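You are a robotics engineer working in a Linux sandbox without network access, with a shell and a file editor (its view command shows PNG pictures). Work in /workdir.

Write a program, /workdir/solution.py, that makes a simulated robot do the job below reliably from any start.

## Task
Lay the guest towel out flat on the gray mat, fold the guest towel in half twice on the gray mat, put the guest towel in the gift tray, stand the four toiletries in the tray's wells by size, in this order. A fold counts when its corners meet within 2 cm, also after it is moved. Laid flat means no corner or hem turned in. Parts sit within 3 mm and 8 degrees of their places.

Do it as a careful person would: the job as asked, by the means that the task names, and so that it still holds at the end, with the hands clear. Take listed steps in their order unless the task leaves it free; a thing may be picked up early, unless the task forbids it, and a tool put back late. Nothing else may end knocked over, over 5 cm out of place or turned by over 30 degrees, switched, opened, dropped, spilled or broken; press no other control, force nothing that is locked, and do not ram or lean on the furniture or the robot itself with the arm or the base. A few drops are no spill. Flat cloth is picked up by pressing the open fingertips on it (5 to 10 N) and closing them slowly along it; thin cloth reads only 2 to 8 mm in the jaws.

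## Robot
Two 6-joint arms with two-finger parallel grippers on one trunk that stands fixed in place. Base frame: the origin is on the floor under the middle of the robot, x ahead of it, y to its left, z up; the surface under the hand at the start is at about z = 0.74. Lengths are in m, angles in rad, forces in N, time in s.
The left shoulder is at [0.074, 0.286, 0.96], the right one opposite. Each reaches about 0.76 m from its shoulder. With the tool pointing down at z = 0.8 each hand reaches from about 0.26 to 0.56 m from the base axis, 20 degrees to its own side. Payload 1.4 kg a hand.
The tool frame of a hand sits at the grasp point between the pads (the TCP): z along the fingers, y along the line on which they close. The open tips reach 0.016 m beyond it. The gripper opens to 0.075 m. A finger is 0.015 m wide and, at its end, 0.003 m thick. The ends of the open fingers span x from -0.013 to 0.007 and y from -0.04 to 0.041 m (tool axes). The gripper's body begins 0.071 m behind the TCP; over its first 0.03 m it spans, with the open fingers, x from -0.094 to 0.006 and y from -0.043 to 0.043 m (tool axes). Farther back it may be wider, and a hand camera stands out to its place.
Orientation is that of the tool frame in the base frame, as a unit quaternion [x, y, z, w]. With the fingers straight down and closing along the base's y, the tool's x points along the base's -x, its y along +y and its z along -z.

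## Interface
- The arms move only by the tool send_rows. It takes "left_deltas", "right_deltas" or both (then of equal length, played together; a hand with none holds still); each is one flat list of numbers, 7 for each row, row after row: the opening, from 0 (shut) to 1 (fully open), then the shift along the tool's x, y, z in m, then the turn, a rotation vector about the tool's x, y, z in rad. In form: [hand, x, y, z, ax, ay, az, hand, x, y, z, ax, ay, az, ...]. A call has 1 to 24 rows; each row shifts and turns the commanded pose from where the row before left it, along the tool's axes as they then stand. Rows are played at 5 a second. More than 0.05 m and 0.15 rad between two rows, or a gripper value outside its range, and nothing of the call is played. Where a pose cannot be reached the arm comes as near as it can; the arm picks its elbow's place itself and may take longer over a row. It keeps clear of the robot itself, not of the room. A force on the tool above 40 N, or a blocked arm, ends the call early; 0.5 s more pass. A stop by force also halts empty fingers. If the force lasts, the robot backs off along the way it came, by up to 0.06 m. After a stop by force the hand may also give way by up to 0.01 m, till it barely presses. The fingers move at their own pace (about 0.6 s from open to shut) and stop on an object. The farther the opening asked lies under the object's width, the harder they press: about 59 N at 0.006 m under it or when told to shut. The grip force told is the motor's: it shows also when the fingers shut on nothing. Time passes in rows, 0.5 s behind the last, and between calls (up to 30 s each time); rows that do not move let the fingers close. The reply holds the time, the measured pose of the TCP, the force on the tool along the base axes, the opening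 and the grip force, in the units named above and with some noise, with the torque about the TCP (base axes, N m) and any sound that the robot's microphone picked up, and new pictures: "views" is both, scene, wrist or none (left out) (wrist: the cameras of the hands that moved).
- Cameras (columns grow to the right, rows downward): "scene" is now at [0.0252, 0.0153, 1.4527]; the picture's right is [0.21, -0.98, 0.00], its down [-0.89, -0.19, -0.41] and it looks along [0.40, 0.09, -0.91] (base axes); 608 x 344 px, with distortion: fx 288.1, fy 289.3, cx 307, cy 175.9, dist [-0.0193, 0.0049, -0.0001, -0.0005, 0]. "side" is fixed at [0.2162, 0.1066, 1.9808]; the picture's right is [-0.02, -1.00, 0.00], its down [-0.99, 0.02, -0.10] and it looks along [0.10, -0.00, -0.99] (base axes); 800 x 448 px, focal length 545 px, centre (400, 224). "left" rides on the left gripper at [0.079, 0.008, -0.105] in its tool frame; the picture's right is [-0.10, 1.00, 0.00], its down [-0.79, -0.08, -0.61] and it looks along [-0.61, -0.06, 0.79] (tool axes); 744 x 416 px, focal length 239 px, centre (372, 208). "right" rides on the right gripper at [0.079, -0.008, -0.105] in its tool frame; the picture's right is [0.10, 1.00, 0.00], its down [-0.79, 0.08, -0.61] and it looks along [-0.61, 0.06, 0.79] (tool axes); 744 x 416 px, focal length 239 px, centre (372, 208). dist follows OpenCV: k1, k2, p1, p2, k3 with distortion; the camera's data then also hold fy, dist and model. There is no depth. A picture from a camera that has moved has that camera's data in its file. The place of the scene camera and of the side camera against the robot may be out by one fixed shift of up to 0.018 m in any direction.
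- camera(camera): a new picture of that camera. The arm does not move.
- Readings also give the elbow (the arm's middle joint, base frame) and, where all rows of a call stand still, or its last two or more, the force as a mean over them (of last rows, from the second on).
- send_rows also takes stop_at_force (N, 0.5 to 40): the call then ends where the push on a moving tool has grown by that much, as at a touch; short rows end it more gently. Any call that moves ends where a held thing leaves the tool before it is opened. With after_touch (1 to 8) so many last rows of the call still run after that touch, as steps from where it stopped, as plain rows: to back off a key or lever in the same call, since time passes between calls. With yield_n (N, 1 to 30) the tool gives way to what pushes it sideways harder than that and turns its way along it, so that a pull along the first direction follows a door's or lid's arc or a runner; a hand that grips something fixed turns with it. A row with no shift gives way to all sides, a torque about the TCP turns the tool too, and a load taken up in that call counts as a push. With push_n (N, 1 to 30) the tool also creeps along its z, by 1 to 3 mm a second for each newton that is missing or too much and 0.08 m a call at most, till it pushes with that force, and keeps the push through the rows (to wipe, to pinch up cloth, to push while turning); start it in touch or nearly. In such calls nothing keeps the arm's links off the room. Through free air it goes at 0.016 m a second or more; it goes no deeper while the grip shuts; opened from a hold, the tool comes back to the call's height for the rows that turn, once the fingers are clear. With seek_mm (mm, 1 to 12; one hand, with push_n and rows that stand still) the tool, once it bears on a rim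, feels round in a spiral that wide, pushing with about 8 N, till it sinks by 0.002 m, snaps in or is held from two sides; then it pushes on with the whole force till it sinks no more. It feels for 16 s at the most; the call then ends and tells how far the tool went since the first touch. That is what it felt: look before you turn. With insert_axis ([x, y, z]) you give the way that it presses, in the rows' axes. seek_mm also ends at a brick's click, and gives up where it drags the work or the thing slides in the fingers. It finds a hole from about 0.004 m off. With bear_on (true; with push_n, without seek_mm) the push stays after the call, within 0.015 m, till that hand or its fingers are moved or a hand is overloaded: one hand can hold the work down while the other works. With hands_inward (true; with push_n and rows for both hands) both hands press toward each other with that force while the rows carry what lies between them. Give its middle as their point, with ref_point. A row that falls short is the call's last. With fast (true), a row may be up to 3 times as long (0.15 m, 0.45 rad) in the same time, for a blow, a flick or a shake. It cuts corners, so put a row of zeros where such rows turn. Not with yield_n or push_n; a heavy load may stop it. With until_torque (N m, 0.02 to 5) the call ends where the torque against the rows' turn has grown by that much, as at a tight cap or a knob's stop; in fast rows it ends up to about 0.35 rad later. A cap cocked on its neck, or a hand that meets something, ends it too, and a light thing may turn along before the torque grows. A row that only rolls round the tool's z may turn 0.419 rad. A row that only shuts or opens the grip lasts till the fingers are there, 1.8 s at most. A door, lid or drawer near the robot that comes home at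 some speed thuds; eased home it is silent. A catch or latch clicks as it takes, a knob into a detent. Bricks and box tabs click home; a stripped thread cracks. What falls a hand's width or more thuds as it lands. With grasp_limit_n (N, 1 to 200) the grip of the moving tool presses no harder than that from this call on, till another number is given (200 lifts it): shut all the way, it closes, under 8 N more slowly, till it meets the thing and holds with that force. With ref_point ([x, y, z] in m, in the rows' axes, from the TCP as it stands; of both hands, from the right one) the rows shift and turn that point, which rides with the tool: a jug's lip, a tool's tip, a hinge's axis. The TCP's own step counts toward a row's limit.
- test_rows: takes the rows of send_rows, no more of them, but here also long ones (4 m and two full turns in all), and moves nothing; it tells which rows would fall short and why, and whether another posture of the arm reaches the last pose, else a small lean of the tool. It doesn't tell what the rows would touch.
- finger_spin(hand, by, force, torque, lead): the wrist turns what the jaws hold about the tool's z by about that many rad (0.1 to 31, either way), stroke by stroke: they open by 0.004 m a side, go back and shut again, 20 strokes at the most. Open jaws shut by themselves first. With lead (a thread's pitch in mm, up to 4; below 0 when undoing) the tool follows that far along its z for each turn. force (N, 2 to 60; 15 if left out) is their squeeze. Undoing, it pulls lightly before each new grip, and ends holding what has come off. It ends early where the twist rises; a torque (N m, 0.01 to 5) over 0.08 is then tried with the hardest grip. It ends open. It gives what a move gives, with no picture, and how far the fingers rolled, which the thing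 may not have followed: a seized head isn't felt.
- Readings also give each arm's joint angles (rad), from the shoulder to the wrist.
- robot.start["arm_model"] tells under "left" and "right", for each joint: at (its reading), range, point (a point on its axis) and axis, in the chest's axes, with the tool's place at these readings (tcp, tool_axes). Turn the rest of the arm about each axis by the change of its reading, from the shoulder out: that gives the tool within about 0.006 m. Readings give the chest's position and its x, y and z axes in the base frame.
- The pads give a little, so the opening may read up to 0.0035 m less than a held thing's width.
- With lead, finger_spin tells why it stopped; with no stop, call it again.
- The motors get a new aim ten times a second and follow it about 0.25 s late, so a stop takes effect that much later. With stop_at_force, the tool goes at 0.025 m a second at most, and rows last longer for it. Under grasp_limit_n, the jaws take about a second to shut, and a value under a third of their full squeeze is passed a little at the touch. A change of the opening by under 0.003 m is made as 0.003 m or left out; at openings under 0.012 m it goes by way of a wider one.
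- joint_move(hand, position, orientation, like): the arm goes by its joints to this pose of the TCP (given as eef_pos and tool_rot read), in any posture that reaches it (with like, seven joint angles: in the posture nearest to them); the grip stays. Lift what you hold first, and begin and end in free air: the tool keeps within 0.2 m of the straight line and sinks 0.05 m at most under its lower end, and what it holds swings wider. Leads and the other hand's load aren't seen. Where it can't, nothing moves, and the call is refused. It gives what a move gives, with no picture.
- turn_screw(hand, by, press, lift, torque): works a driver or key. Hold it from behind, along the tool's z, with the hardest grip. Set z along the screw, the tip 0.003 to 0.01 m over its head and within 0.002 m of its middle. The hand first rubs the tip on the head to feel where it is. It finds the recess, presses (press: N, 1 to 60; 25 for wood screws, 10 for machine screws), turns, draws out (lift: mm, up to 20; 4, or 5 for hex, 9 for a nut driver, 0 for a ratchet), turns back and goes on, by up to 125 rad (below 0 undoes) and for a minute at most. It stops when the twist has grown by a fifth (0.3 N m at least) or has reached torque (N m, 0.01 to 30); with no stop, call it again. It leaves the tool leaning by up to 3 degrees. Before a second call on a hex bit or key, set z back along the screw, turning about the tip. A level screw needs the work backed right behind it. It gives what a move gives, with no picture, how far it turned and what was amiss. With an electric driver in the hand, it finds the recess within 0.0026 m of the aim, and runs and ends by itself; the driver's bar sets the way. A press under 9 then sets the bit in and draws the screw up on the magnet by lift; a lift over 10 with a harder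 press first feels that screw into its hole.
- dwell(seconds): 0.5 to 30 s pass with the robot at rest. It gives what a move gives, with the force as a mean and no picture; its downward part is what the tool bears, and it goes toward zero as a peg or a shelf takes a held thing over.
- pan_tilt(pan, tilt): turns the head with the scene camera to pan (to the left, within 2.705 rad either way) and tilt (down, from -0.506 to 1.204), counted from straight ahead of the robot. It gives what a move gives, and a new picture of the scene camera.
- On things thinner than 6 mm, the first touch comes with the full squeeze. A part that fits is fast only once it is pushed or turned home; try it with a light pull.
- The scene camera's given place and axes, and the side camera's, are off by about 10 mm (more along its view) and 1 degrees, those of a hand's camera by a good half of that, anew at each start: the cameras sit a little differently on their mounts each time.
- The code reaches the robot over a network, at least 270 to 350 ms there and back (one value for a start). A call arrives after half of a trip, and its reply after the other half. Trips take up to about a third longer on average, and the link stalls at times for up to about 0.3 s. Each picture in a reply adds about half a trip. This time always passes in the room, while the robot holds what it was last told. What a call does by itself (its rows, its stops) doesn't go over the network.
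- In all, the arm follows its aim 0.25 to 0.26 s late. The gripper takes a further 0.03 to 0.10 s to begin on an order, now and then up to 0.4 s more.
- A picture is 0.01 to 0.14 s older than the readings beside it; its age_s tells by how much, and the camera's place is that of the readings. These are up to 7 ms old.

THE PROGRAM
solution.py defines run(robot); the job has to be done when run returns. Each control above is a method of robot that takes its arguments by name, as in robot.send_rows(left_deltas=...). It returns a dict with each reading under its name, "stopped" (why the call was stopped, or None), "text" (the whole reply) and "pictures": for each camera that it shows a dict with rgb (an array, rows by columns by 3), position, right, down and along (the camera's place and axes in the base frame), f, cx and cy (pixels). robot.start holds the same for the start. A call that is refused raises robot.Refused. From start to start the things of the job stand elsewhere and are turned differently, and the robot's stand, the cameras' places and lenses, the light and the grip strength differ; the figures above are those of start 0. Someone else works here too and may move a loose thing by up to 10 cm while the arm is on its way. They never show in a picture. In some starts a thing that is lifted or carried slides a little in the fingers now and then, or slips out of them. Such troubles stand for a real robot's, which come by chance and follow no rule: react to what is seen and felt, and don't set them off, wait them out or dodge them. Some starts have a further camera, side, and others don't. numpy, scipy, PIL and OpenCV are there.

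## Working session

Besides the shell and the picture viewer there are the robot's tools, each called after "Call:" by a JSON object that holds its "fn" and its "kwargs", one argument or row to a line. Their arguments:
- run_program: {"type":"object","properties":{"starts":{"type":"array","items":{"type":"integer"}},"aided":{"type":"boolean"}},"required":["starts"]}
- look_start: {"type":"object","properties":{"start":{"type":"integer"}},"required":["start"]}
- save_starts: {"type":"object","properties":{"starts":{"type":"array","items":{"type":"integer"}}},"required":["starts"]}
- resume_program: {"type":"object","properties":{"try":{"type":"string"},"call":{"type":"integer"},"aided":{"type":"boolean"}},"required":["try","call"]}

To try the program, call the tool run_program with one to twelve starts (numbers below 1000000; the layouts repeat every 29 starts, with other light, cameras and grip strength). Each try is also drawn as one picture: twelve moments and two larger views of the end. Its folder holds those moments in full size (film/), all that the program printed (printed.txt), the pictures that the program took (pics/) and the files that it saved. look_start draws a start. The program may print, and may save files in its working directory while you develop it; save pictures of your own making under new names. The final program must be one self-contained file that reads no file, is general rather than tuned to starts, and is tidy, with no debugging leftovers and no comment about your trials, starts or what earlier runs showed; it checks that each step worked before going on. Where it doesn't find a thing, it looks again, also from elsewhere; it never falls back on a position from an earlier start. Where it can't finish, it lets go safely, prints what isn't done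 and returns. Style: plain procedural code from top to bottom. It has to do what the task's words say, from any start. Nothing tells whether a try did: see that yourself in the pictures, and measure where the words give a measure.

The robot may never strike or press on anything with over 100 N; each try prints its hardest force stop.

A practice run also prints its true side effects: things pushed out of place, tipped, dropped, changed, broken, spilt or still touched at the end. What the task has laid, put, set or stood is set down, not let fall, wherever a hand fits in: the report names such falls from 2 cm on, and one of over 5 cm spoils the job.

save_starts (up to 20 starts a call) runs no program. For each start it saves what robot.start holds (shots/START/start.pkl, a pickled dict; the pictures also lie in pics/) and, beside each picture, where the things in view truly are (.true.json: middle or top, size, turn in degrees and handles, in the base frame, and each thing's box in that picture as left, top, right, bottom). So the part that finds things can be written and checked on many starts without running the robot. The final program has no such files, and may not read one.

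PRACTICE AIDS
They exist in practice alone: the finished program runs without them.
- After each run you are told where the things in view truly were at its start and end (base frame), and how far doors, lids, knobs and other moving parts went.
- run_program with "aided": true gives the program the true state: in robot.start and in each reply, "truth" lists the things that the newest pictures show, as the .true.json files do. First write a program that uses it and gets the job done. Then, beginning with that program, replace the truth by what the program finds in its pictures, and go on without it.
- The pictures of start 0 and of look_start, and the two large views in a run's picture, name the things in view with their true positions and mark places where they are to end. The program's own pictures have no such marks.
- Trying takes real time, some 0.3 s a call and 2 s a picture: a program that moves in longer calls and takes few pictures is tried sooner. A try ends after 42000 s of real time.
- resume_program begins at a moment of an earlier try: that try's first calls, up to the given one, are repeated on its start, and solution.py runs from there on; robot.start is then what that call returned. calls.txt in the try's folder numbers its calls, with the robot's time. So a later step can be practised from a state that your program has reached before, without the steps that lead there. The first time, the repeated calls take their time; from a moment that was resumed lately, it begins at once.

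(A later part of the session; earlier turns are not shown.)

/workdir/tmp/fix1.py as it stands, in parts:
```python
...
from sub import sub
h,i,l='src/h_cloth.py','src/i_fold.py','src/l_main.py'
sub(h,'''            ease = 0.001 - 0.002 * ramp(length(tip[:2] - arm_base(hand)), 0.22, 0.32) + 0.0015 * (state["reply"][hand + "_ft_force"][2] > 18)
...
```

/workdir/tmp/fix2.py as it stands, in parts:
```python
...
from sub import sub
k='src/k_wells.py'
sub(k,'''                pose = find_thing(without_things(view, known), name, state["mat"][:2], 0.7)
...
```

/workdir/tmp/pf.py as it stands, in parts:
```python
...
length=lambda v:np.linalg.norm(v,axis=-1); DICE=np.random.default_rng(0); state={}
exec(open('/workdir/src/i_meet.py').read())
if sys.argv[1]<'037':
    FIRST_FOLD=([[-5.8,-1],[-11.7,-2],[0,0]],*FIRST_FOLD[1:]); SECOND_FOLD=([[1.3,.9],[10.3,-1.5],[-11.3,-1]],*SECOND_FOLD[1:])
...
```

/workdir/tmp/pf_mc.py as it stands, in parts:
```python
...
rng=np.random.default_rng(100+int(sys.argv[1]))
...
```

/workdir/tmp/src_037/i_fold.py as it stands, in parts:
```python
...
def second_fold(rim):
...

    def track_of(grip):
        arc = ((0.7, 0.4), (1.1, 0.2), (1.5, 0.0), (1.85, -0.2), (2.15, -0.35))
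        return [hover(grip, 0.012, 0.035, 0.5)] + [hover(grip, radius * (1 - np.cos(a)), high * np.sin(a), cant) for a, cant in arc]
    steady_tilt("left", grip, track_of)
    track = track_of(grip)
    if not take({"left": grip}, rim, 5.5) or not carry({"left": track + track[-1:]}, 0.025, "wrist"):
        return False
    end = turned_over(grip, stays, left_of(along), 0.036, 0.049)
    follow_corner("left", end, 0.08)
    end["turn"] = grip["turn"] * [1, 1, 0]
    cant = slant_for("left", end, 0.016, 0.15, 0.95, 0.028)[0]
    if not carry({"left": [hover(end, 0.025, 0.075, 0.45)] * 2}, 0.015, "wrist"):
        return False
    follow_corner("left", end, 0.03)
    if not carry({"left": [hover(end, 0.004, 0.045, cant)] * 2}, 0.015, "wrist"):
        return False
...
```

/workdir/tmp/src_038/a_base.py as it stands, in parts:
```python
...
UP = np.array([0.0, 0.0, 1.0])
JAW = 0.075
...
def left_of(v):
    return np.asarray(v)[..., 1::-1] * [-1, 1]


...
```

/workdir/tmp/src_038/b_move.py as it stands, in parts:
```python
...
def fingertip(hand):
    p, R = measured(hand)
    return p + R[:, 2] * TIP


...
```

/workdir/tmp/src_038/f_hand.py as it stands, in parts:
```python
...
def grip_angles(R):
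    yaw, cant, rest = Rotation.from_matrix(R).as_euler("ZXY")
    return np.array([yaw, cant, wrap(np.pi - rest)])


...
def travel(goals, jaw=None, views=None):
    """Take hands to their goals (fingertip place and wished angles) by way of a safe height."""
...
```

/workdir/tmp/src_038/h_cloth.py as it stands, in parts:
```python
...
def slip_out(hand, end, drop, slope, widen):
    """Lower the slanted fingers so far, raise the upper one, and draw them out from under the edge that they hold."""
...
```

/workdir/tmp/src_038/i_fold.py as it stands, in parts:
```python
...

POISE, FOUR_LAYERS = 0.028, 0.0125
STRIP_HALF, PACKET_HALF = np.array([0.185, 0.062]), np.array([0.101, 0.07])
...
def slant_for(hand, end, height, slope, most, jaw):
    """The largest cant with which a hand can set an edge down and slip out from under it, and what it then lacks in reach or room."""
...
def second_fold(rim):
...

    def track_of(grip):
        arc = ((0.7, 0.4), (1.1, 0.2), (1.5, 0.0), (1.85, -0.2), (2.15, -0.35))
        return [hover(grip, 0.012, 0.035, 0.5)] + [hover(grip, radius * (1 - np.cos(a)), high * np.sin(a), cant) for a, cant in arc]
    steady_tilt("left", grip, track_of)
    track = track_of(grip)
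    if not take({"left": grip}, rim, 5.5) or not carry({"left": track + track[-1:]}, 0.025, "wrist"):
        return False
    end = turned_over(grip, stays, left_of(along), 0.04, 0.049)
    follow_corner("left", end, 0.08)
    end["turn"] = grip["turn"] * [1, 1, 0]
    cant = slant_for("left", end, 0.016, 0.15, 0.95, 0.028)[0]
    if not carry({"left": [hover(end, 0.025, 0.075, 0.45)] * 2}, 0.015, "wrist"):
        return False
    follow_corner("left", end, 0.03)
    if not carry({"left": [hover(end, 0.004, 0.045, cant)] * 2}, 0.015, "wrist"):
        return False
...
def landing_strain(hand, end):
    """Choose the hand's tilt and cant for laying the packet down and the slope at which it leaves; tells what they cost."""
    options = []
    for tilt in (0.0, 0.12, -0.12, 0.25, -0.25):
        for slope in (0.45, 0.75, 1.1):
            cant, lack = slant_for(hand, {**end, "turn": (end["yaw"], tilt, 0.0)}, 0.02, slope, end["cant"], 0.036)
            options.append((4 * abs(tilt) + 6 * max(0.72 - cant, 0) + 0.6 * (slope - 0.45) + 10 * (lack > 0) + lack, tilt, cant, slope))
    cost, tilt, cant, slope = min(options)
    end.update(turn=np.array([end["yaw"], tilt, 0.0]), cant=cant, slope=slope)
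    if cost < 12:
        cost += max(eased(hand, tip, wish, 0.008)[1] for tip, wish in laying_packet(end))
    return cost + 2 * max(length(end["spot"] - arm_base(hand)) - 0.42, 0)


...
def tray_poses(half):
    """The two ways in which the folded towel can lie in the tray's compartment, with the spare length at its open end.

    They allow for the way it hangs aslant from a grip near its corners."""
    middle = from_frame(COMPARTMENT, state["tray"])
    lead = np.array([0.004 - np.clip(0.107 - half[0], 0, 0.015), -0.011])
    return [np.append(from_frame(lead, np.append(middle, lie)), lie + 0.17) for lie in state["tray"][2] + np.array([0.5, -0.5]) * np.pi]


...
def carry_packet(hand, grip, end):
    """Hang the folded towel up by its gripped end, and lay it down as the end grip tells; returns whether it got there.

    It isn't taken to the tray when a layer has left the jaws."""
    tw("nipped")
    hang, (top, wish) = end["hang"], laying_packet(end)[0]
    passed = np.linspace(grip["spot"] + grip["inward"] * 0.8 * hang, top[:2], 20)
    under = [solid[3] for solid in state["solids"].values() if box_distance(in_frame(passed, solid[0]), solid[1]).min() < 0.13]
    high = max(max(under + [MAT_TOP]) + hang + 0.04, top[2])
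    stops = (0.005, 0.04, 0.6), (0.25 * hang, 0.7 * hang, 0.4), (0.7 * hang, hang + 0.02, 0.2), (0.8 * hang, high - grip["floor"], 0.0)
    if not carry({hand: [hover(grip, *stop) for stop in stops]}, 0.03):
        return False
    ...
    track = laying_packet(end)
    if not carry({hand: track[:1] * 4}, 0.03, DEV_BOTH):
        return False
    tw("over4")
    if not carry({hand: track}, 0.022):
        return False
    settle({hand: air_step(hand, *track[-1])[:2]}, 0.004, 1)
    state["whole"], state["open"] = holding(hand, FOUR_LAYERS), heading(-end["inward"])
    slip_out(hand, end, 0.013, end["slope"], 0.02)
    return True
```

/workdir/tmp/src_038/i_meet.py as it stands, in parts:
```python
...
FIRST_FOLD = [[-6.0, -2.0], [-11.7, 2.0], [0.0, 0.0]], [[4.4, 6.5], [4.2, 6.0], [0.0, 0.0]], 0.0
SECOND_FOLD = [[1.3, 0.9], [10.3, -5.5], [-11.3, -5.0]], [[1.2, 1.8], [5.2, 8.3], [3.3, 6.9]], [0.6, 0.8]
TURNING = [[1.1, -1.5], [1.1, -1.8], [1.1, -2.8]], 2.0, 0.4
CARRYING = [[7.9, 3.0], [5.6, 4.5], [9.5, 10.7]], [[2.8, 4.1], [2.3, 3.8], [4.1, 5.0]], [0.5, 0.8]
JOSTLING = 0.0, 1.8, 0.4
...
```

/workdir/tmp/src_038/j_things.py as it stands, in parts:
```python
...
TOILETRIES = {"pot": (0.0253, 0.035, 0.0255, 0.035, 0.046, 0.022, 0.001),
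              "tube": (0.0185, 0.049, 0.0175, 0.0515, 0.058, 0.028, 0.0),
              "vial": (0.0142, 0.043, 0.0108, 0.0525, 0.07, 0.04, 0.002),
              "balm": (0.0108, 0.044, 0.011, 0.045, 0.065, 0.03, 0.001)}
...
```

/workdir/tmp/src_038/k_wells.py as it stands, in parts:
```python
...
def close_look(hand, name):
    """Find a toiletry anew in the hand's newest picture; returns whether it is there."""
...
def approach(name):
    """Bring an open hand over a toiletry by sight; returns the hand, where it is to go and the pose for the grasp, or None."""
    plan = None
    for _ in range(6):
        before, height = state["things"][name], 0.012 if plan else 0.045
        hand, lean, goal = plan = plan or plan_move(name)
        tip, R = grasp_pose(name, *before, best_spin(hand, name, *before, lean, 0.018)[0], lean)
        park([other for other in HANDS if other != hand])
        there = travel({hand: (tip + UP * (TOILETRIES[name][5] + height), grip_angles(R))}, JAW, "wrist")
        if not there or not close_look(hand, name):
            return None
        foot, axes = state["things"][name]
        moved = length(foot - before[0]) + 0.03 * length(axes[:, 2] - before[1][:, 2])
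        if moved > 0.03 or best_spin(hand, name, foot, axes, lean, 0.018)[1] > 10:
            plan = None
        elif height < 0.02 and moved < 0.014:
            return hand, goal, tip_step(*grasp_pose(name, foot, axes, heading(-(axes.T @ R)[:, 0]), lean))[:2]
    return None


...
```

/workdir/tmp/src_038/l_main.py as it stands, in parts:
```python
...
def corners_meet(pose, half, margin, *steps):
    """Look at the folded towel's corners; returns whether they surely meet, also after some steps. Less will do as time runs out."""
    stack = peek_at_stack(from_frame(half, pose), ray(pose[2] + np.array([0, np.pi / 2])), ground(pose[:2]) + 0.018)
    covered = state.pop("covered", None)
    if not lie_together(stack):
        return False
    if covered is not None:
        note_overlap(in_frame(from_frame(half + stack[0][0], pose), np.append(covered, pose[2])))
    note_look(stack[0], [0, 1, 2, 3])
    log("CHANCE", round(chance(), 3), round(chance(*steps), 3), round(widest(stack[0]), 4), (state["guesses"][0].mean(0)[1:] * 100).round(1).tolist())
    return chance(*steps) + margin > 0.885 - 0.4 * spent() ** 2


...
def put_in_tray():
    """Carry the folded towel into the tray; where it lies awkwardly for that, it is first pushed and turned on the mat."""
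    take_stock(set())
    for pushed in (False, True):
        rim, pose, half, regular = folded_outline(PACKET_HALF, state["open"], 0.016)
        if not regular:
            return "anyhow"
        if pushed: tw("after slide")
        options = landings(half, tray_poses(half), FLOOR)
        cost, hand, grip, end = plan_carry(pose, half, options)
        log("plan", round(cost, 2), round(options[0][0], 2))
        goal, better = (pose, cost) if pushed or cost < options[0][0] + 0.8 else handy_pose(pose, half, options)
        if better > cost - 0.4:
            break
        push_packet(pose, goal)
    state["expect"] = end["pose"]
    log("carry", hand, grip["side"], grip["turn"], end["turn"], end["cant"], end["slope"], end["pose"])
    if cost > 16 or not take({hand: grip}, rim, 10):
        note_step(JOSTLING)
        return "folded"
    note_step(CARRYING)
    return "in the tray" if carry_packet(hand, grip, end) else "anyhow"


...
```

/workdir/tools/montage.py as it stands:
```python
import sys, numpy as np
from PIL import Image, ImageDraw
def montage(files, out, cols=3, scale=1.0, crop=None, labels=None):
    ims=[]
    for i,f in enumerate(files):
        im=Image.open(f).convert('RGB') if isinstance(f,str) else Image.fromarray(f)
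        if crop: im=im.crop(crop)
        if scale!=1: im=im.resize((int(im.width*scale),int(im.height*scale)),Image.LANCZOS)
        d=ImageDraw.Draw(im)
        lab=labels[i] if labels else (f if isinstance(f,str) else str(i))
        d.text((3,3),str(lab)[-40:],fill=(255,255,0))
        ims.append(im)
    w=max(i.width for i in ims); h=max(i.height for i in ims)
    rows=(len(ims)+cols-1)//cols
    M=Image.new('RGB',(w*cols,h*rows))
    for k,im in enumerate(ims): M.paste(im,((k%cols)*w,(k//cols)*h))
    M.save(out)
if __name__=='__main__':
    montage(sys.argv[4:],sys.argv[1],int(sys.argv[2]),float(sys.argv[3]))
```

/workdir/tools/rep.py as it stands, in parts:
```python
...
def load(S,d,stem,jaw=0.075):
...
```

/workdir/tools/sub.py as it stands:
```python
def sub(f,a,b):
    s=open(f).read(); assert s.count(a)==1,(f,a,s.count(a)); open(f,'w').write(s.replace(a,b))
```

```bash
cd /workdir; sed -n 37,121p src/b_move.py; awk '/plan pot/{f=1} f' runs/038_start5232/log.txt | sed -E 's/ real=[0-9]+//' | cut -c1-230 | sed -n 1,42p
```

```text
def step(p=None, R=None, jaw=None, rows=1):
    """One leg of a path; what is left out stays as it was."""
    return p, R, jaw, rows


def move(paths, speed=0.045, views=None, **options):
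    """Play paths of equally many legs, one for each hand that moves; speed is in m a row.

    Returns whether they were played to their end."""
    fast = speed > 0.045
    spin = 0.33 if fast else 0.125
    poses = {h: [(*state["aim"][h], state["jaw"][h])] for h in paths}
    for legs in zip(*paths.values()):
        ends, count = {}, 1
        for hand, (p, R, jaw, rows) in zip(paths, legs):
            p0, R0, jaw0 = poses[hand][-1]
            shift = np.zeros(3) if p is None else np.asarray(p, float) - p0
            twist = np.zeros(3) if R is None else turn_vector(R0.T @ R)
            ends[hand] = shift, twist, 0.0 if jaw is None else jaw - jaw0
            count = max(count, rows, int(np.ceil(max(length(shift) / speed, length(twist) / spin) - 1e-6)))
        for hand, (shift, twist, widen) in ends.items():
            p0, R0, jaw0 = poses[hand][-1]
            poses[hand] += [(p0 + shift * t, R0 @ turn(twist * t), jaw0 + widen * t)
                            for t in np.arange(1, count + 1) / count]
    total, first, misses = len(next(iter(poses.values()))) - 1, 0, 0
    while first < total:
        last = min(first + 24, total)
        call, sent = dict(options), {}
        for hand, track in poses.items():
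            rows, sent[hand] = [], [state["sent"][hand]]
            for before, (p, R, jaw) in zip(track[first:last], track[first + 1:last + 1]):
                p0, R0 = sent[hand][-1]
                still = length(p - before[0]) < 1e-9 and np.abs(R - before[1]).max() < 1e-9
                p1, R1 = (p0, R0) if still else reading_for(hand, p, R)
                shift, twist = R0.T @ (p1 - p0), turn_vector(R0.T @ R1) * (not still)
                scale = 1 / max(1, length(shift) / (0.149 if fast else 0.0495), length(twist) / (0.44 if fast else 0.148))
                rows += [np.clip(jaw / JAW, 0, 1), *shift * scale, *twist * scale]
                sent[hand].append((p0 + R0 @ shift * scale, R0 @ turn(twist * scale)))
            call[hand + "_deltas"] = [float(v) for v in rows]
        if fast:
            call["fast"] = True
        if views and last == total:
            call["views"] = views
        reply = state["reply"] = state["robot"].send_rows(**call)
        short = {h: int(row) for h, row in re.findall(r"(left|right) hand out of reach.*?row (\d+)", reply["text"])}
        played = min(short.values(), default=last - first)
        for hand, track in poses.items():
            state["sent"][hand] = sent[hand][played]
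            state["aim"][hand], state["jaw"][hand] = track[first + played][:2], track[first + played][2]
            p, R = reading(hand)
            astray = length(p - sent[hand][played][0]) > (0.05 if state["jaw"][hand] == 0 else 0.03)
            if reply["stopped"] or hand in short or "push_n" in options or astray:
                row = np.argmin([length(q - p) + 0.1 * length(turn_vector(R.T @ Q)) - 1e-6 * k
                                 for k, (q, Q) in enumerate(sent[hand])])
                state["sent"][hand] = p, R if hand in short or reply["stopped"] else sent[hand][row][1]
                state["aim"][hand] = true_pose(hand, *state["sent"][hand])
                if reply["stopped"]:
                    state["jaw"][hand] = track[first + max(row, 1)][2]
        first, misses = first + max(played, 1), misses + bool(short)
        if reply["stopped"] or misses > 8:
            return False
    return all(length(state["aim"][h][0] - track[-1][0]) < 0.015 for h, track in poses.items()) or not short


def correct(goals, views=None, gain=1.0):
    """Aim the soft arms past their goals (position and axes) by what they miss.

    Each joint comes to rest from the same side every time, so that its friction repeats."""
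    paths = {}
    for hand, (p, R) in goals.items():
        (now_p, now_R), (aim_p, aim_R) = measured(hand), state["aim"][hand]
        shift, twist = p - now_p, turn_vector(R @ now_R.T)
        aim_p = aim_p + shift * min(gain, 0.04 / max(length(shift), 1e-9))
        aim_R = turn(twist * min(0.8 * gain, 0.15 / max(length(twist), 1e-9))) @ aim_R
        back = true_pose(hand, aim_p, aim_R, np.array([1, -1, -1, 1, -1, 1, 0, 0, 0, 0]) * 0.012)
        paths[hand] = [step(*back, rows=2), step(), step(aim_p, aim_R, rows=2), step(rows=3)]
    return move(paths, views=views)


def settle(goals, within=0.002, tries=2):
    for _ in range(tries):
        off = {h: (p, R) for h, (p, R) in goals.items()
               if length(p - measured(h)[0]) > within or length(turn_vector(R @ measured(h)[1].T)) > 0.025}
        if not off or not correct(off):
            break
[468] plan pot (np.float64(1.392833401662119), 'right', np.float64(-0.2), array([ 0.4947, -0.0673,  0.7565]))
  #188 t=472.1 send_rows {'right_deltas': 13, 'fast': True, 'views': 'wrist'} r [0.212, -0.0527, 0.845] F[-1.6, -0.6, 2.1] w0.0745 g0.1   ['222_right.png']
[472] close pot 1.5 2 1.0 off [-1.7  6.   1. ] tilt 0/0
  #189 t=476.0 send_rows {'right_deltas': 9, 'fast': True, 'views': 'wrist'} r [0.2039, -0.0512, 0.8154] F[-0.2, -0.2, 3.6] w0.0745 g0.1   ['223_right.png']
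[476] close pot 1.18 2 0.64 off [ 4.9  7.7 -3.3] tilt 0/14
  #190 t=479.6 send_rows {'right_deltas': 8} r [0.2172, -0.0415, 0.8166] F[2.3, 1.8, 6.2] w0.0745 g0.1   []
  #191 t=482.3 send_rows {'right_deltas': 8} r [0.2174, -0.0449, 0.7884] F[-0.6, -1.3, 3.1] w0.0685 g0.2   []
  #192 t=484.4 send_rows {'grasp_limit_n': 40.0, 'right_deltas': 3, 'views': 'wrist'} r [0.2171, -0.0444, 0.7879] F[4.2, 1.9, 1.8] w0.0512 g37.1   ['226_right.png']
[484] gripped 0.0512 37.1 [ 0.0004 -0.0018 -0.001 ]
[484] slid 0.08436269395601957 0.30872475782983555
[484] held pot [0.0006 0.0003 0.0737] [ 0.3109  0.0022 -0.9504] 0.31 off [  1.7   9.6 -32.9] tilt 7/90
  #193 t=491.0 send_rows {'push_n': 3.0, 'insert_axis': [-0.19862844496671328, -0.0053654649968965795, 0.9800601780684042], 'right_deltas': 24} r [0.2167, -0.0444, 0.7876] F[3.1, 0.0, 7.3] w0.0512 g37.7   []
  #194 t=494.3 send_rows {'grasp_limit_n': 200, 'right_deltas': 11, 'views': 'wrist'} r [0.217, -0.0428, 0.8444] F[0.8, -0.1, -3.9] w0.075 g0.0   ['228_right.png']
[494] close pot 0.94 1 0.58 off [ -5.5 -33.3  -3.5] tilt 97/89
[494] AGAIN pot
  #195 t=498.2 send_rows {'right_deltas': 11, 'fast': True} r [0.2633, -0.4847, 0.9739] F[4.0, -2.7, -0.4] w0.075 g0.1   []
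  #196 t=None camera {'camera': 'scene'}   ['231_scene.png']
[498] stock [0.403  0.0076 4.838 ] [('pot', 'off [ -5.5 -33.3  -3.5] tilt 97/89'), ('tube', 'off [0.7 4.5 0. ] tilt 0/0'), ('balm', 'off [ 8.3  0.6 -9.2] tilt 0/0'), ('vial', 'off [4.4 2.4 0. ] tilt 0/0')]
[498] plan pot (np.float64(6.777182087070023), 'left', -0.8, array([0.3   , 0.17  , 0.7413]))
  #197 t=503.0 send_rows {'left_deltas': 17, 'fast': True, 'views': 'wrist'} l [0.2053, -0.0593, 0.8573] F[-3.3, 4.3, 1.0] w0.0748 g0.1  ["NOTE left hand out of reach, approached as far as the arm can: row 14 (row 14: the arm woul
  #198 t=504.6 send_rows {'left_deltas': 3, 'fast': True, 'views': 'wrist'} l [0.2049, -0.0605, 0.8584] F[-2.9, 2.5, 1.0] w0.0748 g0.0   ['233_left.png']
[505] close pot 0.46 1 0.52 off [ -2.3 -24.   -0.1] tilt 109/89
[505] plan pot (np.float64(13.072943054344801), 'right', 0.9, array([ 0.24, -0.05,  0.75]))
  #199 t=510.1 send_rows {'left_deltas': 15, 'fast': True} l [0.0971, 0.5344, 0.9684] F[-1.7, -6.9, -2.1] w0.0748 g0.0   []
  #200 t=513.6 send_rows {'right_deltas': 13, 'fast': True, 'views': 'wrist'} r [0.2055, -0.0794, 0.8402] F[-1.6, -0.2, 2.9] w0.0748 g0.0   ['235_right.png']
[514] close pot 0.91 2 0.44 off [-29.7 -26.   -3.1] tilt 87/89
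[514] plan pot (np.float64(13.941140377628537), 'right', 0.9, array([ 0.24, -0.03,  0.75]))
  #201 t=519.4 send_rows {'right_deltas': 18, 'fast': True, 'views': 'wrist'} r [0.1796, -0.0739, 0.8444] F[-1.0, -0.2, 3.2] w0.075 g0.1  ["NOTE right hand out of reach, approached as far as the arm can: row 15 (row 15: the arm wo
  #202 t=521.0 send_rows {'right_deltas': 3, 'fast': True, 'views': 'wrist'} r [0.1796, -0.0719, 0.8444] F[-3.5, -1.9, 2.6] w0.075 g0.0   ['237_right.png']
[521] close pot 0.55 2 0.49 off [-2.3  2.  -1.3] tilt 34/89
[521] plan pot (np.float64(1.67200910952725), 'right', np.float64(-0.30000000000000004), array([ 0.4947, -0.0673,  0.7565]))
  #203 t=524.1 send_rows {'right_deltas': 9, 'fast': True, 'views': 'wrist'} r [0.1795, -0.0732, 0.8422] F[2.3, 2.5, -1.3] w0.075 g0.1  ["NOTE right hand out of reach, approached as far as the arm can: row 1 (row 1: the arm would 
  #204 t=525.8 send_rows {'right_deltas': 8, 'fast': True, 'views': 'wrist'} r [0.1917, -0.059, 0.8487] F[5.5, 1.7, -2.2] w0.075 g0.0  ["NOTE right hand out of reach, approached as far as the arm can: row 3 (row 3: the arm would m
  #205 t=527.0 send_rows {'right_deltas': 5, 'fast': True, 'views': 'wrist'} r [0.1928, -0.0582, 0.8478] F[5.2, 1.3, -2.0] w0.075 g0.1  ["NOTE right hand out of reach, approached as far as the arm can: row 1 (row 1: the arm would 
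  #206 t=528.8 send_rows {'right_deltas': 4, 'fast': True, 'views': 'wrist'} r [0.1927, -0.0582, 0.8478] F[5.4, 2.4, -2.0] w0.075 g0.1   ['242_right.png']
[529] close pot 0.87 2 0.49 off [-7.9  1.3  2.4] tilt 34/89
  #207 t=531.4 send_rows {'right_deltas': 9, 'fast': True, 'views': 'wrist'} r [0.1926, -0.0582, 0.8478] F[4.3, 3.0, -1.6] w0.075 g0.0  ["NOTE right hand out of reach, approached as far as the arm can: row 2 (row 2: the arm would 
  #208 t=532.7 send_rows {'right_deltas': 7, 'fast': True, 'views': 'wrist'} r [0.1926, -0.0582, 0.8478] F[4.2, 1.1, -2.5] w0.075 g0.0  ["NOTE right hand out of reach, approached as far as the arm can: row 1 (row 1: the arm would 
  #209 t=533.9 send_rows {'right_deltas': 6, 'fast': True, 'views': 'wrist'} r [0.1926, -0.0582, 0.8479] F[3.9, 2.1, -2.0] w0.075 g0.1  ["NOTE right hand out of reach, approached as far as the arm can: row 1 (row 1: the arm would 
  #210 t=535.2 send_rows {'right_deltas': 5, 'fast': True, 'views': 'wrist'} r [0.1926, -0.0582, 0.8479] F[3.7, 1.7, -2.5] w0.075 g0.1  ["NOTE right hand out of reach, approached as far as the arm can: row 1 (row 1: the arm would 
  #211 t=537.0 send_rows {'right_deltas': 4, 'fast': True, 'views': 'wrist'} r [0.1926, -0.0582, 0.8479] F[3.3, 0.9, -2.1] w0.075 g0.0   ['247_right.png']
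[537] close pot 0.87 2 0.48 off [-7.9  0.7  3.4] tilt 34/89
```

```bash
cd /workdir && python - <<'E'
import sys; sys.path.insert(0,'tools')
from sub import sub
f='src/i_fold.py'
sub(f,'left_of(along), 0.04, 0.049)','left_of(along), 0.036, 0.049)')
sub(f,'POISE, FOUR_LAYERS = 0.028, 0.0125','POISE, FOUR_LAYERS, STEEP = 0.028, 0.0125, 1.15')
sub(f,'''    """Choose the hand's tilt and cant for laying the packet down and the slope at which it leaves; tells what they cost."""
    options = []
    for tilt in (0.0, 0.12, -0.12, 0.25, -0.25):
        for slope in (0.45, 0.75, 1.1):
            cant, lack = slant_for(hand, {**end, "turn": (end["yaw"], tilt, 0.0)}, 0.02, slope, end["cant"], 0.036)
            options.append((4 * abs(tilt) + 6 * max(0.72 - cant, 0) + 0.6 * (slope - 0.45) + 10 * (lack > 0) + lack, tilt, cant, slope))
    cost, tilt, cant, slope = min(options)
    end.update(turn=np.array([end["yaw"], tilt, 0.0]), cant=cant, slope=slope)
''','''    """Choose the hand's tilt and cant for laying the packet down; tells what they cost."""
    options = []
    for tilt in (0.0, 0.12, -0.12, 0.25, -0.25):
        cant, lack = slant_for(hand, {**end, "turn": (end["yaw"], tilt, 0.0)}, 0.02, STEEP, end["cant"], 0.036)
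        options.append((4 * abs(tilt) + 6 * max(0.72 - cant, 0) + 10 * (lack > 0) + lack, tilt, cant))
    cost, tilt, cant = min(options)
    end.update(turn=np.array([end["yaw"], tilt, 0.0]), cant=cant)
''')
sub(f,'slip_out(hand, end, 0.013, end["slope"], 0.02)','slip_out(hand, end, 0.013, STEEP, 0.02)')
sub(f,'''    It isn't taken to the tray when a layer has left the jaws."""''','''    It isn't taken to the tray when a layer has left the jaws. The fingers leave along their own length, which smooths the lowest layer."""''')
sub(f,'lead = np.array([0.004 - np.clip','lead = np.array([0.006 - np.clip')
s=open('src/l_main.py').read().replace('end["cant"], end["slope"],','end["cant"], STEEP,'); open('src/l_main.py','w').write(s)
f='src/i_meet.py'
sub(f,'CARRYING = [[7.9, 3.0], [5.6, 4.5], [9.5, 10.7]], [[2.8, 4.1], [2.3, 3.8], [4.1, 5.0]], [0.5, 0.8]','CARRYING = [[7.8, 1.5], [6.8, 2.8], [11.5, 7.8]], [[3.1, 4.2], [2.7, 3.7], [4.5, 4.4]], [0.55, 0.8]')
f='src/k_wells.py'
sub(f,'0.012 if plan else 0.045','0.022 if plan else 0.05')
sub(f,'''        there = travel({hand: (tip + UP * (TOILETRIES[name][5] + height), grip_angles(R))}, JAW, "wrist")
        if not there or not close_look(hand, name):''','''        over = tip + UP * (TOILETRIES[name][5] + height)
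        if not travel({hand: (over, grip_angles(R))}, JAW, "wrist") or not close_look(hand, name):''')
sub(f,'elif height < 0.02 and moved < 0.014:','elif height < 0.03 and moved < 0.014 and length(fingertip(hand) - over) < 0.028:')
E
sed -i "s/^if sys.argv\[1\]<'037':/if sys.argv[1]=='038': SECOND_FOLD=(np.array(SECOND_FOLD[0])+[[0,0],[0,-4],[0,-4]],*SECOND_FOLD[1:])\n&/" tmp/pf.py; python tmp/pf.py 038 | tail -3; python tmp/pf.py 036 | tail -3
grep -vE '^  #' runs/038_start5134/log.txt | grep -E 'uneven|MISS|push|fetch|anchor|spread|LOST|STATE' | sed -E 's/\s+/ /g' | cut -c1-130 | awk '/uneven/{printf "\n%s %s %s %s %s %s |", $1,$(NF-4),$(NF-3),$(NF-2),$(NF-1),$NF; next} {printf " %s", $2}' | cut -c1-110
```

```text
mat 25 z mean [-0.33 -0.52 -0.02 -0.16  0.04  0.15] z sd [0.53 1.   1.15 0.51 1.01 0.86] err sd [0.14 0.36 0.51 0.35 0.25 0.34]
tray 11 z mean [ 0.17 -0.38  0.83 -0.16  0.77  0.1 ] z sd [1.41 0.77 1.92 0.71 1.68 0.48] err sd [0.59 0.43 0.95 0.56 0.78 0.3 ]
0.043227195739746094
mat 26 z mean [-0.51 -0.61 -0.13 -0.32  0.01 -0.27] z sd [1.1  1.18 1.13 0.58 0.91 0.74] err sd [0.27 0.43 0.54 0.4  0.26 0.29]
tray 7 z mean [ 0.22 -0.17  0.33  0.05 -0.16 -0.06] z sd [0.83 0.92 1.29 0.98 1.19 1.01] err sd [0.35 0.5  0.66 0.7  0.56 0.57]
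0.1047658920288086

[14] 0.3104692396503402 heaped 0 0 0.012 |
[37] 0.3082426191654318 heaped 0 0 0.059 | anchor
[72] 0.6488330859310549 heaped 0 0 0.054 | spread
[137] 0.8156028368794455 heaped 1 1 0.019 | spread
[193] 0.9359640442025468 heaped 2 1 0.019 | push
[210] 0.7866773874319775 heaped 2 0 0.046 | spread
[263] 0.944272637308264 heaped 3 1 0.022 | spread
[318] 0.9798985650667915 heaped 4 2 0.007 | spread
[374] 0.9717342899554833 heaped 5 1 0.012 | spread
[430] 0.980599538182421 heaped 6 2 0.017 | spread
[484] 0.9775894771565263 heaped 7 3 0.016 | spread
[540] 0.9659821870361157 heaped 8 4 0.016 | anchor
[581] 0.4868464456539729 heaped 0 4 0.035 | spread
[642] 0.46748721754907213 heaped 1 1 0.071 | spread
[697] 0.39543130463467197 heaped 2 1 0.061 | anchor
[740] 0.4674047501237124 heaped 0 1 0.024 | spread
[799] 0.46530183077684556 heaped 1 1 0.068 | anchor
[840] 0.5035667161471237 heaped 0 0 0.029 | spread
[900] 0.5216270823024947 heaped 1 1 0.066 | spread
[954] 0.5823437242289418 heaped 2 1 0.066 | spread
[1012] 0.5598713508164332 heaped 3 1 0.08 | spread
[1067] 0.3931840672934249 heaped 4 2 0.058 | anchor
[1107] 0.49041316180110195 heaped 0 2 0.028 | spread
[1167] 0.5392957281873666 heaped 1 1 0.071 | push
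[1181] 0.5560159986805296 heaped 1 0 0.073 | push
[1196] 0.5582426191654289 heaped 1 0 0.082 | MISS
[1246] 0.37883473527957173 heaped 1 1 0.059 | spread
[1304] 0.39021523998020097 heaped 2 2 0.08 | anchor
[1345] 0.4699612403100798 heaped 0 2 0.037 | spread
[1403] 0.49752597723899794 heaped 1 1 0.074 | spread
[1456] 0.38708147781625873 heaped 2 1 0.065 | anchor
[1497] 0.4738990598713584 heaped 0 1 0.032 | spread
[1552] 0.5467590301830844 heaped 1 1 0.058 | spread
[1610] 0.41650173181592637 heaped 2 1 0.06 | spread
[1693] 0.7014679201715294 heaped 3 2 0.052 | spread
[1751] 0.8712064984331196 heaped 4 1 0.015 | spread
[1807] 0.9656317004783126 heaped 5 1 0.017 | spread
[1861] 0.9712807191159601 heaped 6 1 0.014 | spread
[1915] 0.9709920831271648 heaped 7 2 0.014 | STATE
```

```bash
cd /workdir && grep -vE '^  #' runs/038_start5134/log.txt | awk -F'[][]' '($2>=300 && $2<=545)||$2>1790' | grep -E 'uneven|look TOWEL|spread|pair' | sed -E 's/\s+/ /g; s/array//g' | cut -c1-250; grep -B3 -E '^\[(318|374|430|484|540|1861)\] look' runs/038_start5134/log.txt | grep -o "[0-9]*_scene.png"
```

```text
[318] look TOWEL [[0.259, 0.559, 0.749], [0.515, 0.551, 0.743], [0.471, 0.213, 0.747], [0.246, 0.186, 0.749]] open 1.0 top 0.765 edges [0.256 0.341 0.227 0.373] diag [0.406 0.453]
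[318] uneven [0.5705 0.6259 1.2567 0.696 0. ] 0.9798985650667915 heaped 4 2 0.007
[318] pair AD False -0.7 0.35 0.3685430775363991 [0.045, 0.02] 1.761719485117482 1.7681918866447774
[350] spread 0.014876189310048027 0.05 [np.float64(0.2819771560359221), np.float64(0.9271018613867188)] [([1.5623, 0.15 , 0. ]), ([1.5623, 0.6 , 0. ])]
[374] look TOWEL [[0.25, 0.558, 0.756], [0.502, 0.56, 0.743], [0.473, 0.221, 0.746], [0.246, 0.186, 0.743]] open 1.0 top 0.764 edges [0.252 0.34 0.23 0.372] diag [0.404 0.453]
[374] uneven [0.5783 0.5482 1.0797 0.7312 0. ] 0.9717342899554833 heaped 5 1 0.012
[374] pair AD False 0.1 0.35 0.37419246384714944 [0.045, 0.02] 1.7016237228689537 1.6285831575658343
[406] spread 0.00982845662847126 0.05 [np.float64(0.2819771560359221), np.float64(0.9271018613867188)] [([1.5623, 0.15 , 0. ]), ([1.5623, 0.6 , 0. ])]
[430] look TOWEL [[0.241, 0.563, 0.747], [0.498, 0.568, 0.743], [0.469, 0.228, 0.747], [0.244, 0.193, 0.746]] open 1.0 top 0.764 edges [0.257 0.341 0.228 0.37 ] diag [0.405 0.453]
[430] uneven [0.4515 0.6367 1.1807 0.693 0. ] 0.980599538182421 heaped 6 2 0.017
[430] pair AD False -0.7 0.4 0.3640000000000003 [0.065, 0.02] 1.7262877100634921 1.774655323876861
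[460] spread 0.013451207465712545 0.05 [np.float64(0.2819771560359221), np.float64(1.0826593001279474)] [([1.5623, 0.15 , 0. ]), ([1.5623, 0.6 , 0. ])]
[484] look TOWEL [[0.237, 0.558, 0.743], [0.494, 0.568, 0.743], [0.471, 0.23, 0.747], [0.248, 0.188, 0.743]] open 1.0 top 0.765 edges [0.257 0.339 0.227 0.37 ] diag [0.403 0.453]
[484] uneven [1.1412 0.8382 1.2392 0.9291 0. ] 0.9775894771565263 heaped 7 3 0.016
[484] pair AD False 0.12 0.4 0.3640879014743558 [0.065, 0.02] 1.8531971248029335 1.642103791580187
[517] spread 0.01763485514254498 0.05 [np.float64(0.2819771560359221), np.float64(1.0826593001279474)] [([1.5623, 0.15 , 0. ]), ([1.5623, 0.6 , 0. ])]
[540] look TOWEL [[0.248, 0.567, 0.746], [0.5, 0.567, 0.743], [0.469, 0.229, 0.747], [0.243, 0.2, 0.743]] open 1.0 top 0.765 edges [0.252 0.339 0.228 0.367] diag [0.404 0.448]
[540] uneven [0.4395 0.8029 1.1826 0.7383 0. ] 0.9659821870361157 heaped 8 4 0.016
[1807] look TOWEL [[0.247, 0.568, 0.743], [0.498, 0.571, 0.743], [0.473, 0.233, 0.748], [0.246, 0.2, 0.743]] open 0.98 top 0.766 edges [0.251 0.339 0.229 0.368] diag [0.404 0.448]
[1807] uneven [0.4001 0.4987 1.2517 0.695 0. ] 0.9656317004783126 heaped 5 1 0.017
[1807] pair AD False -0.7 0.4 0.3660491770240718 [0.045, 0.02] 1.6997833005666778 1.6367796953157467
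[1838] spread 0.008283835476427692 0.05 [np.float64(0.2669771560359221), np.float64(0.9271018613867188)] [([1.5623, 0.1 , 0. ]), ([1.5623, 0.6 , 0. ])]
[1861] look TOWEL [[0.245, 0.551, 0.743], [0.497, 0.553, 0.743], [0.472, 0.213, 0.747], [0.244, 0.186, 0.743]] open 0.99 top 0.765 edges [0.252 0.341 0.23 0.365] diag [0.407 0.446]
[1861] uneven [0.6542 0.4533 1.1714 0.8705 0. ] 0.9712807191159601 heaped 6 1 0.014
[1861] pair AD False 0.11 0.35 0.35802234567132846 [0.045, 0.02] 1.8313987185422376 1.6517004259501271
[1892] spread 0.018849807298119803 0.05 [np.float64(0.2819771560359221), np.float64(0.8971018613867188)] [([1.5623, 0.15 , 0. ]), ([1.5623, 0.6 , 0. ])]
[1915] look TOWEL [[0.244, 0.562, 0.743], [0.496, 0.57, 0.743], [0.475, 0.231, 0.748], [0.252, 0.192, 0.743]] open 0.99 top 0.765 edges [0.252 0.34 0.226 0.37 ] diag [0.404 0.45 ]
[1915] uneven [1.2381 0.7678 0.9575 1.1418 0. ] 0.9709920831271648 heaped 7 2 0.014
159_scene.png
183_scene.png
207_scene.png
230_scene.png
254_scene.png
805_scene.png
```

```bash
cd /workdir && python - <<'E'
import sys; sys.path.insert(0,'tools')
from montage import montage
d='runs/038_start5134/pics/'
montage([d+f'{n}_scene.png' for n in (159,183,230,805)],'tmp/m.png',2,2.0,crop=(60,60,440,300))
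E
```

```text
(no output)
```

View /workdir/tmp/m.png

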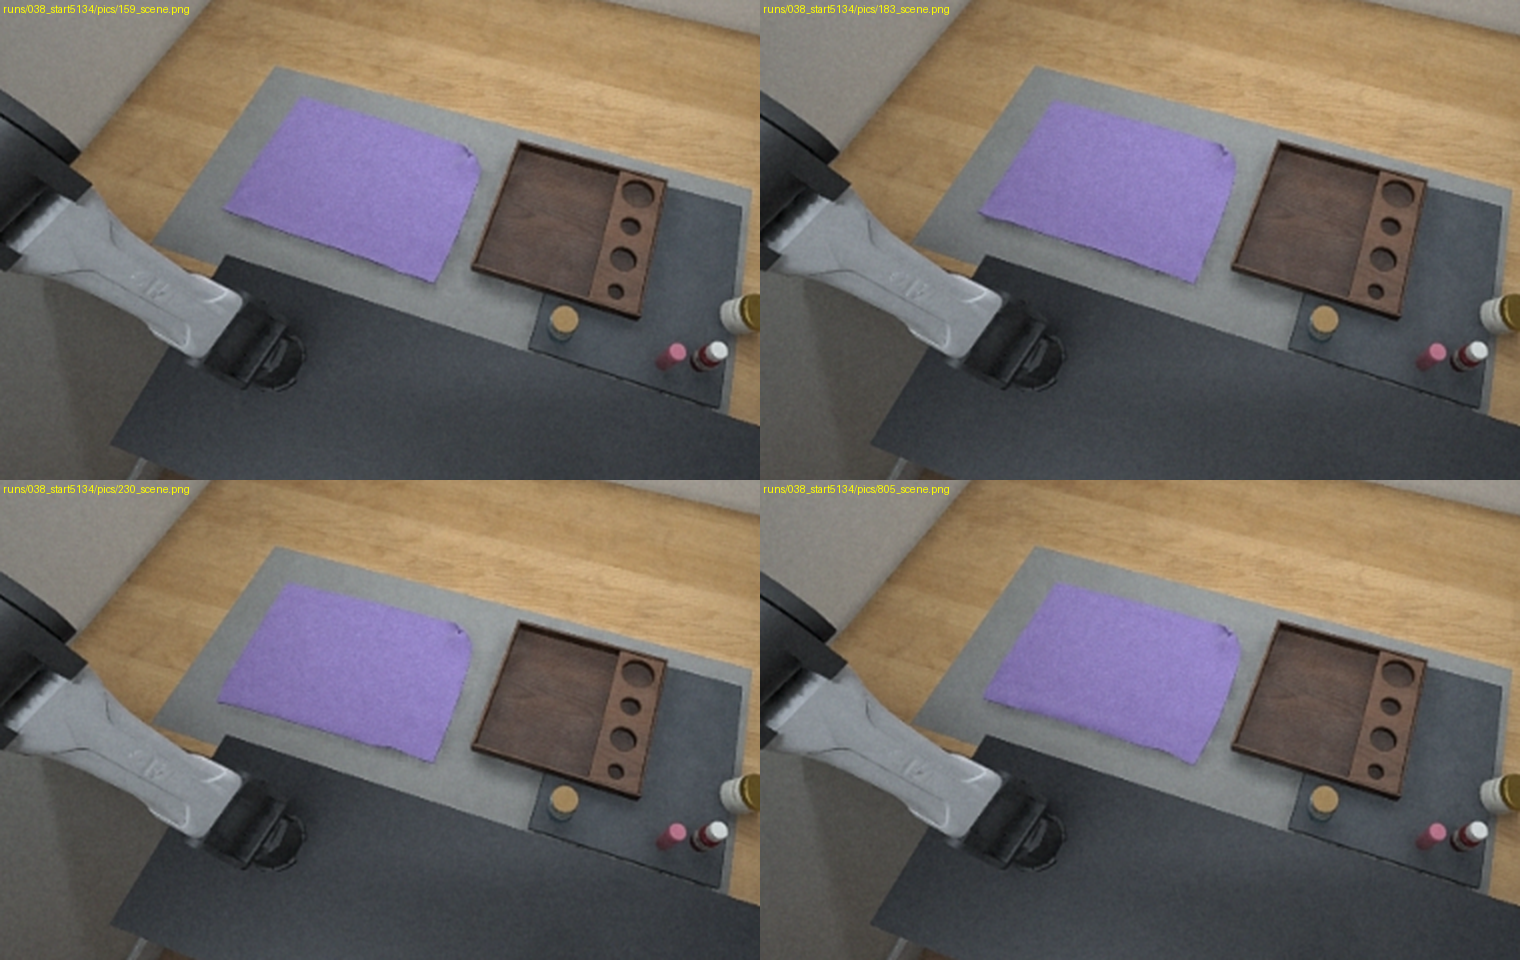

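```bash
cd /workdir && sed -i 's/SECOND_FOLD = \[\[1.3, 0.9\], \[10.3, -5.5\]/SECOND_FOLD = [[0.8, 0.0], [10.8, -5.5]/' src/i_meet.py && cat tmp/pf_mc.py && time python tmp/pf_mc.py 2>&1 | tail -20
```

```text
import sys,numpy as np
length=lambda v:np.linalg.norm(v,axis=-1); DICE=np.random.default_rng(int(sys.argv[1])); state={}
exec(open('/workdir/src/i_meet.py').read().replace('30000','4000'))
rng=np.random.default_rng(100+int(sys.argv[1]))
def obs(P):
    V=[i for i in range(len(P)) if not any((P[j]>P[i]-.002).all() for j in range(len(P)) if j>i) and not any((P[j]>P[i]+.002).all() for j in range(len(P)))]
    V=V or [len(P)-1]
    return np.vstack([P[-1]+rng.normal(0,.0015,2),P[V]+[.0011,-.0005]+rng.normal(0,.0015,(len(V),2))])
def start():
    layers,_=after((np.zeros((GUESSES,4,2)),True),FIRST_FOLD); return layers,length(layers).max(1)<MEET
g1=start(); g2=after(g1,SECOND_FOLD); g3=after(g2,CARRYING); out=[]
print('prior',g1[1].mean(),g2[1].mean(),g3[1].mean())
for k in range(1500):
    state['guesses']=start()
    a=obs(g1[0][k,[0,1]]); b=obs(g1[0][k,[3,2]]); note_look(a,[0,1]); note_look(b,[3,2]); p1=chance(SECOND_FOLD,CARRYING)
    note_step(SECOND_FOLD); lay=state['guesses'][0]; P=g2[0][k]
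    thin_out(length((lay[:,3]-lay[:,1]-(P[3]-P[1])+rng.standard_t(5,2)*[.0028,.0022])/[.003,.0025]))
    c=obs(P); note_look(c,[0,1,2,3]); p2=chance(CARRYING); note_step(CARRYING); d=obs(g3[0][k]); note_look(d,[0,1,2,3])
    out.append([p1,p2,chance(),g3[1][k],widest(g3[0][k])<.02,max(widest(a),widest(b)),widest(c),widest(d)])
np.save(f'tmp/pf{sys.argv[1]}.npy',out)
Traceback (most recent call last):
  File "/workdir/tmp/pf_mc.py", line 2, in <module>
    length=lambda v:np.linalg.norm(v,axis=-1); DICE=np.random.default_rng(int(sys.argv[1])); state={}
                                                                              ~~~~~~~~^^^
IndexError: list index out of range
real	0m0.110s
user	0m0.167s
sys	0m0.016s
```

```bash
cd /workdir && (python tmp/pf_mc.py 1 & python tmp/pf_mc.py 2; wait) && cat > tmp/pol.py <<'E'
import numpy as np
A=np.vstack([np.load('tmp/pf1.npy'),np.load('tmp/pf2.npy')]); rng=np.random.default_rng(0)
print('p1 q',np.percentile(A[:,0],[10,25,50,75,90]).round(2),'p2 q',np.percentile(A[:,1],[10,25,50,75,90]).round(2),'p3',np.percentile(A[:,2],[10,25,50,75,90]).round(2))
def sim(T,d0,k,mg,slow,N=3000):
    ok=0; ts=[]
    for n in range(N):
        t=0; first=True; f=slow*np.exp(rng.normal(0,.3))
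        while True:
            t+=(190 if first else 330)*f*np.exp(rng.normal(0,.4)); first=False
            if t>T: break
            t+=60; r=A[rng.integers(len(A))]; s=t/T
            if s<.75 and (r[5]>.019 or rng.random()<.12): continue
            t+=45; dem=d0-k*s*s
            if s<.75 and (r[6]>.019 or r[1]+mg<dem): continue
            t+=75
            if rng.random()<.12: continue
            if s>.75 or (r[7]<.019 and r[2]>dem): ok+=r[3]; break
            t+=50
        ts.append(t)
    return round(ok/N,3),int(np.median(ts)),int(np.percentile(ts,92))
for T in (6000,7000,9000):
    for d0,k in ((.885,.4),(.92,.4),(.94,.4),(.96,.5),(.98,.5)):
        print(T,d0,k,[sim(T,d0,k,mg,1.15) for mg in (.1,.17,.25)])
E
python tmp/pol.py
```

```text
prior 0.92125 0.671 0.58975
prior 0.91975 0.68325 0.61575
p1 q [0.43 0.57 0.68 0.73 0.77] p2 q [0.19 0.51 0.78 0.9  0.94] p3 [0.11 0.48 0.81 0.93 0.96]
6000 0.885 0.4 [(np.float64(0.921), 1494, 4521), (np.float64(0.921), 1439, 4422), (np.float64(0.907), 1391, 4420)]
6000 0.92 0.4 [(np.float64(0.916), 1782, 4672), (np.float64(0.926), 1694, 4639), (np.float64(0.923), 1766, 4695)]
6000 0.94 0.4 [(np.float64(0.911), 1974, 4726), (np.float64(0.922), 2058, 4772), (np.float64(0.916), 2081, 4766)]
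6000 0.96 0.5 [(np.float64(0.913), 2405, 4827), (np.float64(0.909), 2418, 4829), (np.float64(0.914), 2418, 4882)]
6000 0.98 0.5 [(np.float64(0.895), 2903, 4936), (np.float64(0.894), 2932, 4967), (np.float64(0.895), 2922, 4955)]
7000 0.885 0.4 [(np.float64(0.922), 1388, 4411), (np.float64(0.923), 1361, 4339), (np.float64(0.919), 1438, 4409)]
7000 0.92 0.4 [(np.float64(0.937), 1721, 4864), (np.float64(0.935), 1740, 4887), (np.float64(0.934), 1760, 5030)]
7000 0.94 0.4 [(np.float64(0.932), 2119, 5382), (np.float64(0.928), 2142, 5402), (np.float64(0.925), 2142, 5382)]
7000 0.96 0.5 [(np.float64(0.921), 2534, 5466), (np.float64(0.934), 2538, 5446), (np.float64(0.918), 2551, 5445)]
7000 0.98 0.5 [(np.float64(0.91), 3267, 5629), (np.float64(0.917), 3205, 5598), (np.float64(0.91), 3247, 5556)]
9000 0.885 0.4 [(np.float64(0.93), 1488, 4677), (np.float64(0.943), 1373, 4562), (np.float64(0.937), 1429, 4482)]
9000 0.92 0.4 [(np.float64(0.941), 1777, 5219), (np.float64(0.949), 1810, 5296), (np.float64(0.947), 1769, 5157)]
9000 0.94 0.4 [(np.float64(0.952), 2202, 5713), (np.float64(0.953), 2220, 5646), (np.float64(0.947), 2202, 5756)]
9000 0.96 0.5 [(np.float64(0.942), 2799, 6243), (np.float64(0.943), 2828, 6171), (np.float64(0.946), 2780, 6054)]
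9000 0.98 0.5 [(np.float64(0.93), 3706, 6846), (np.float64(0.928), 3653, 6800), (np.float64(0.943), 3740, 6806)]
```

```bash
cd /workdir && sed -i 's/> 0.885 - 0.4 \* spent/> 0.9 - 0.4 * spent/' src/l_main.py && tools/build.sh a_base b_move c_see d_survey e_tray f_hand g_towel h_cloth i_fold i_meet j_things k_wells l_main dev x22 && python tools/undef.py; PAT='STATE|ERROR|plan|landings|call' timeout 500 python tools/fake.py 3161 3165 2>&1 | cut -c1-200 | tail -30
```

```text
2834 solution.py
undefined {'trouble'} unused {'startno', 'restore', 'next_job', '__getattr__', '__init__', 'rec', 'note'}
Not done: the pot isn't in its well, the tube isn't in its well, the vial isn't in its well, the balm isn't in its well
3161 ok sim 249 calls 96 real 7
[122] STATE halved
[181] STATE folded
[189] STATE ready
[192] landings [(0.44, 'left', 1, 0.75, -2.97), (37.79, 'left', -1, 0.3, 0.17), (0.48, 'right', 1, 0.75, -2.97), (1.7, 'right', -1, 0.65, -2.97)]
[192] plan 0.5 0.44
[224] STATE in the tray
[246] STATE done
Not done: the pot isn't in its well, the tube isn't in its well, the vial isn't in its well, the balm isn't in its well
3165 ok sim 268 calls 103 real 8
[122] STATE halved
[180] STATE folded
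[186] STATE ready
[189] landings [(20.21, 'left', 1, 0.3, 1.78), (0.87, 'left', -1, 0.75, 1.78), (0.18, 'right', 1, 0.75, -1.37), (4.37, 'right', -1, 0.3, 1.78)]
[189] plan 12.59 0.18
[211] landings [(18.97, 'left', 1, 0.5, 1.78), (0.87, 'left', -1, 0.75, 1.78), (0.18, 'right', 1, 0.75, -1.37), (15.08, 'right', -1, 0.3, 1.78)]
[211] plan 0.87 0.18
[243] STATE in the tray
[264] STATE done
```

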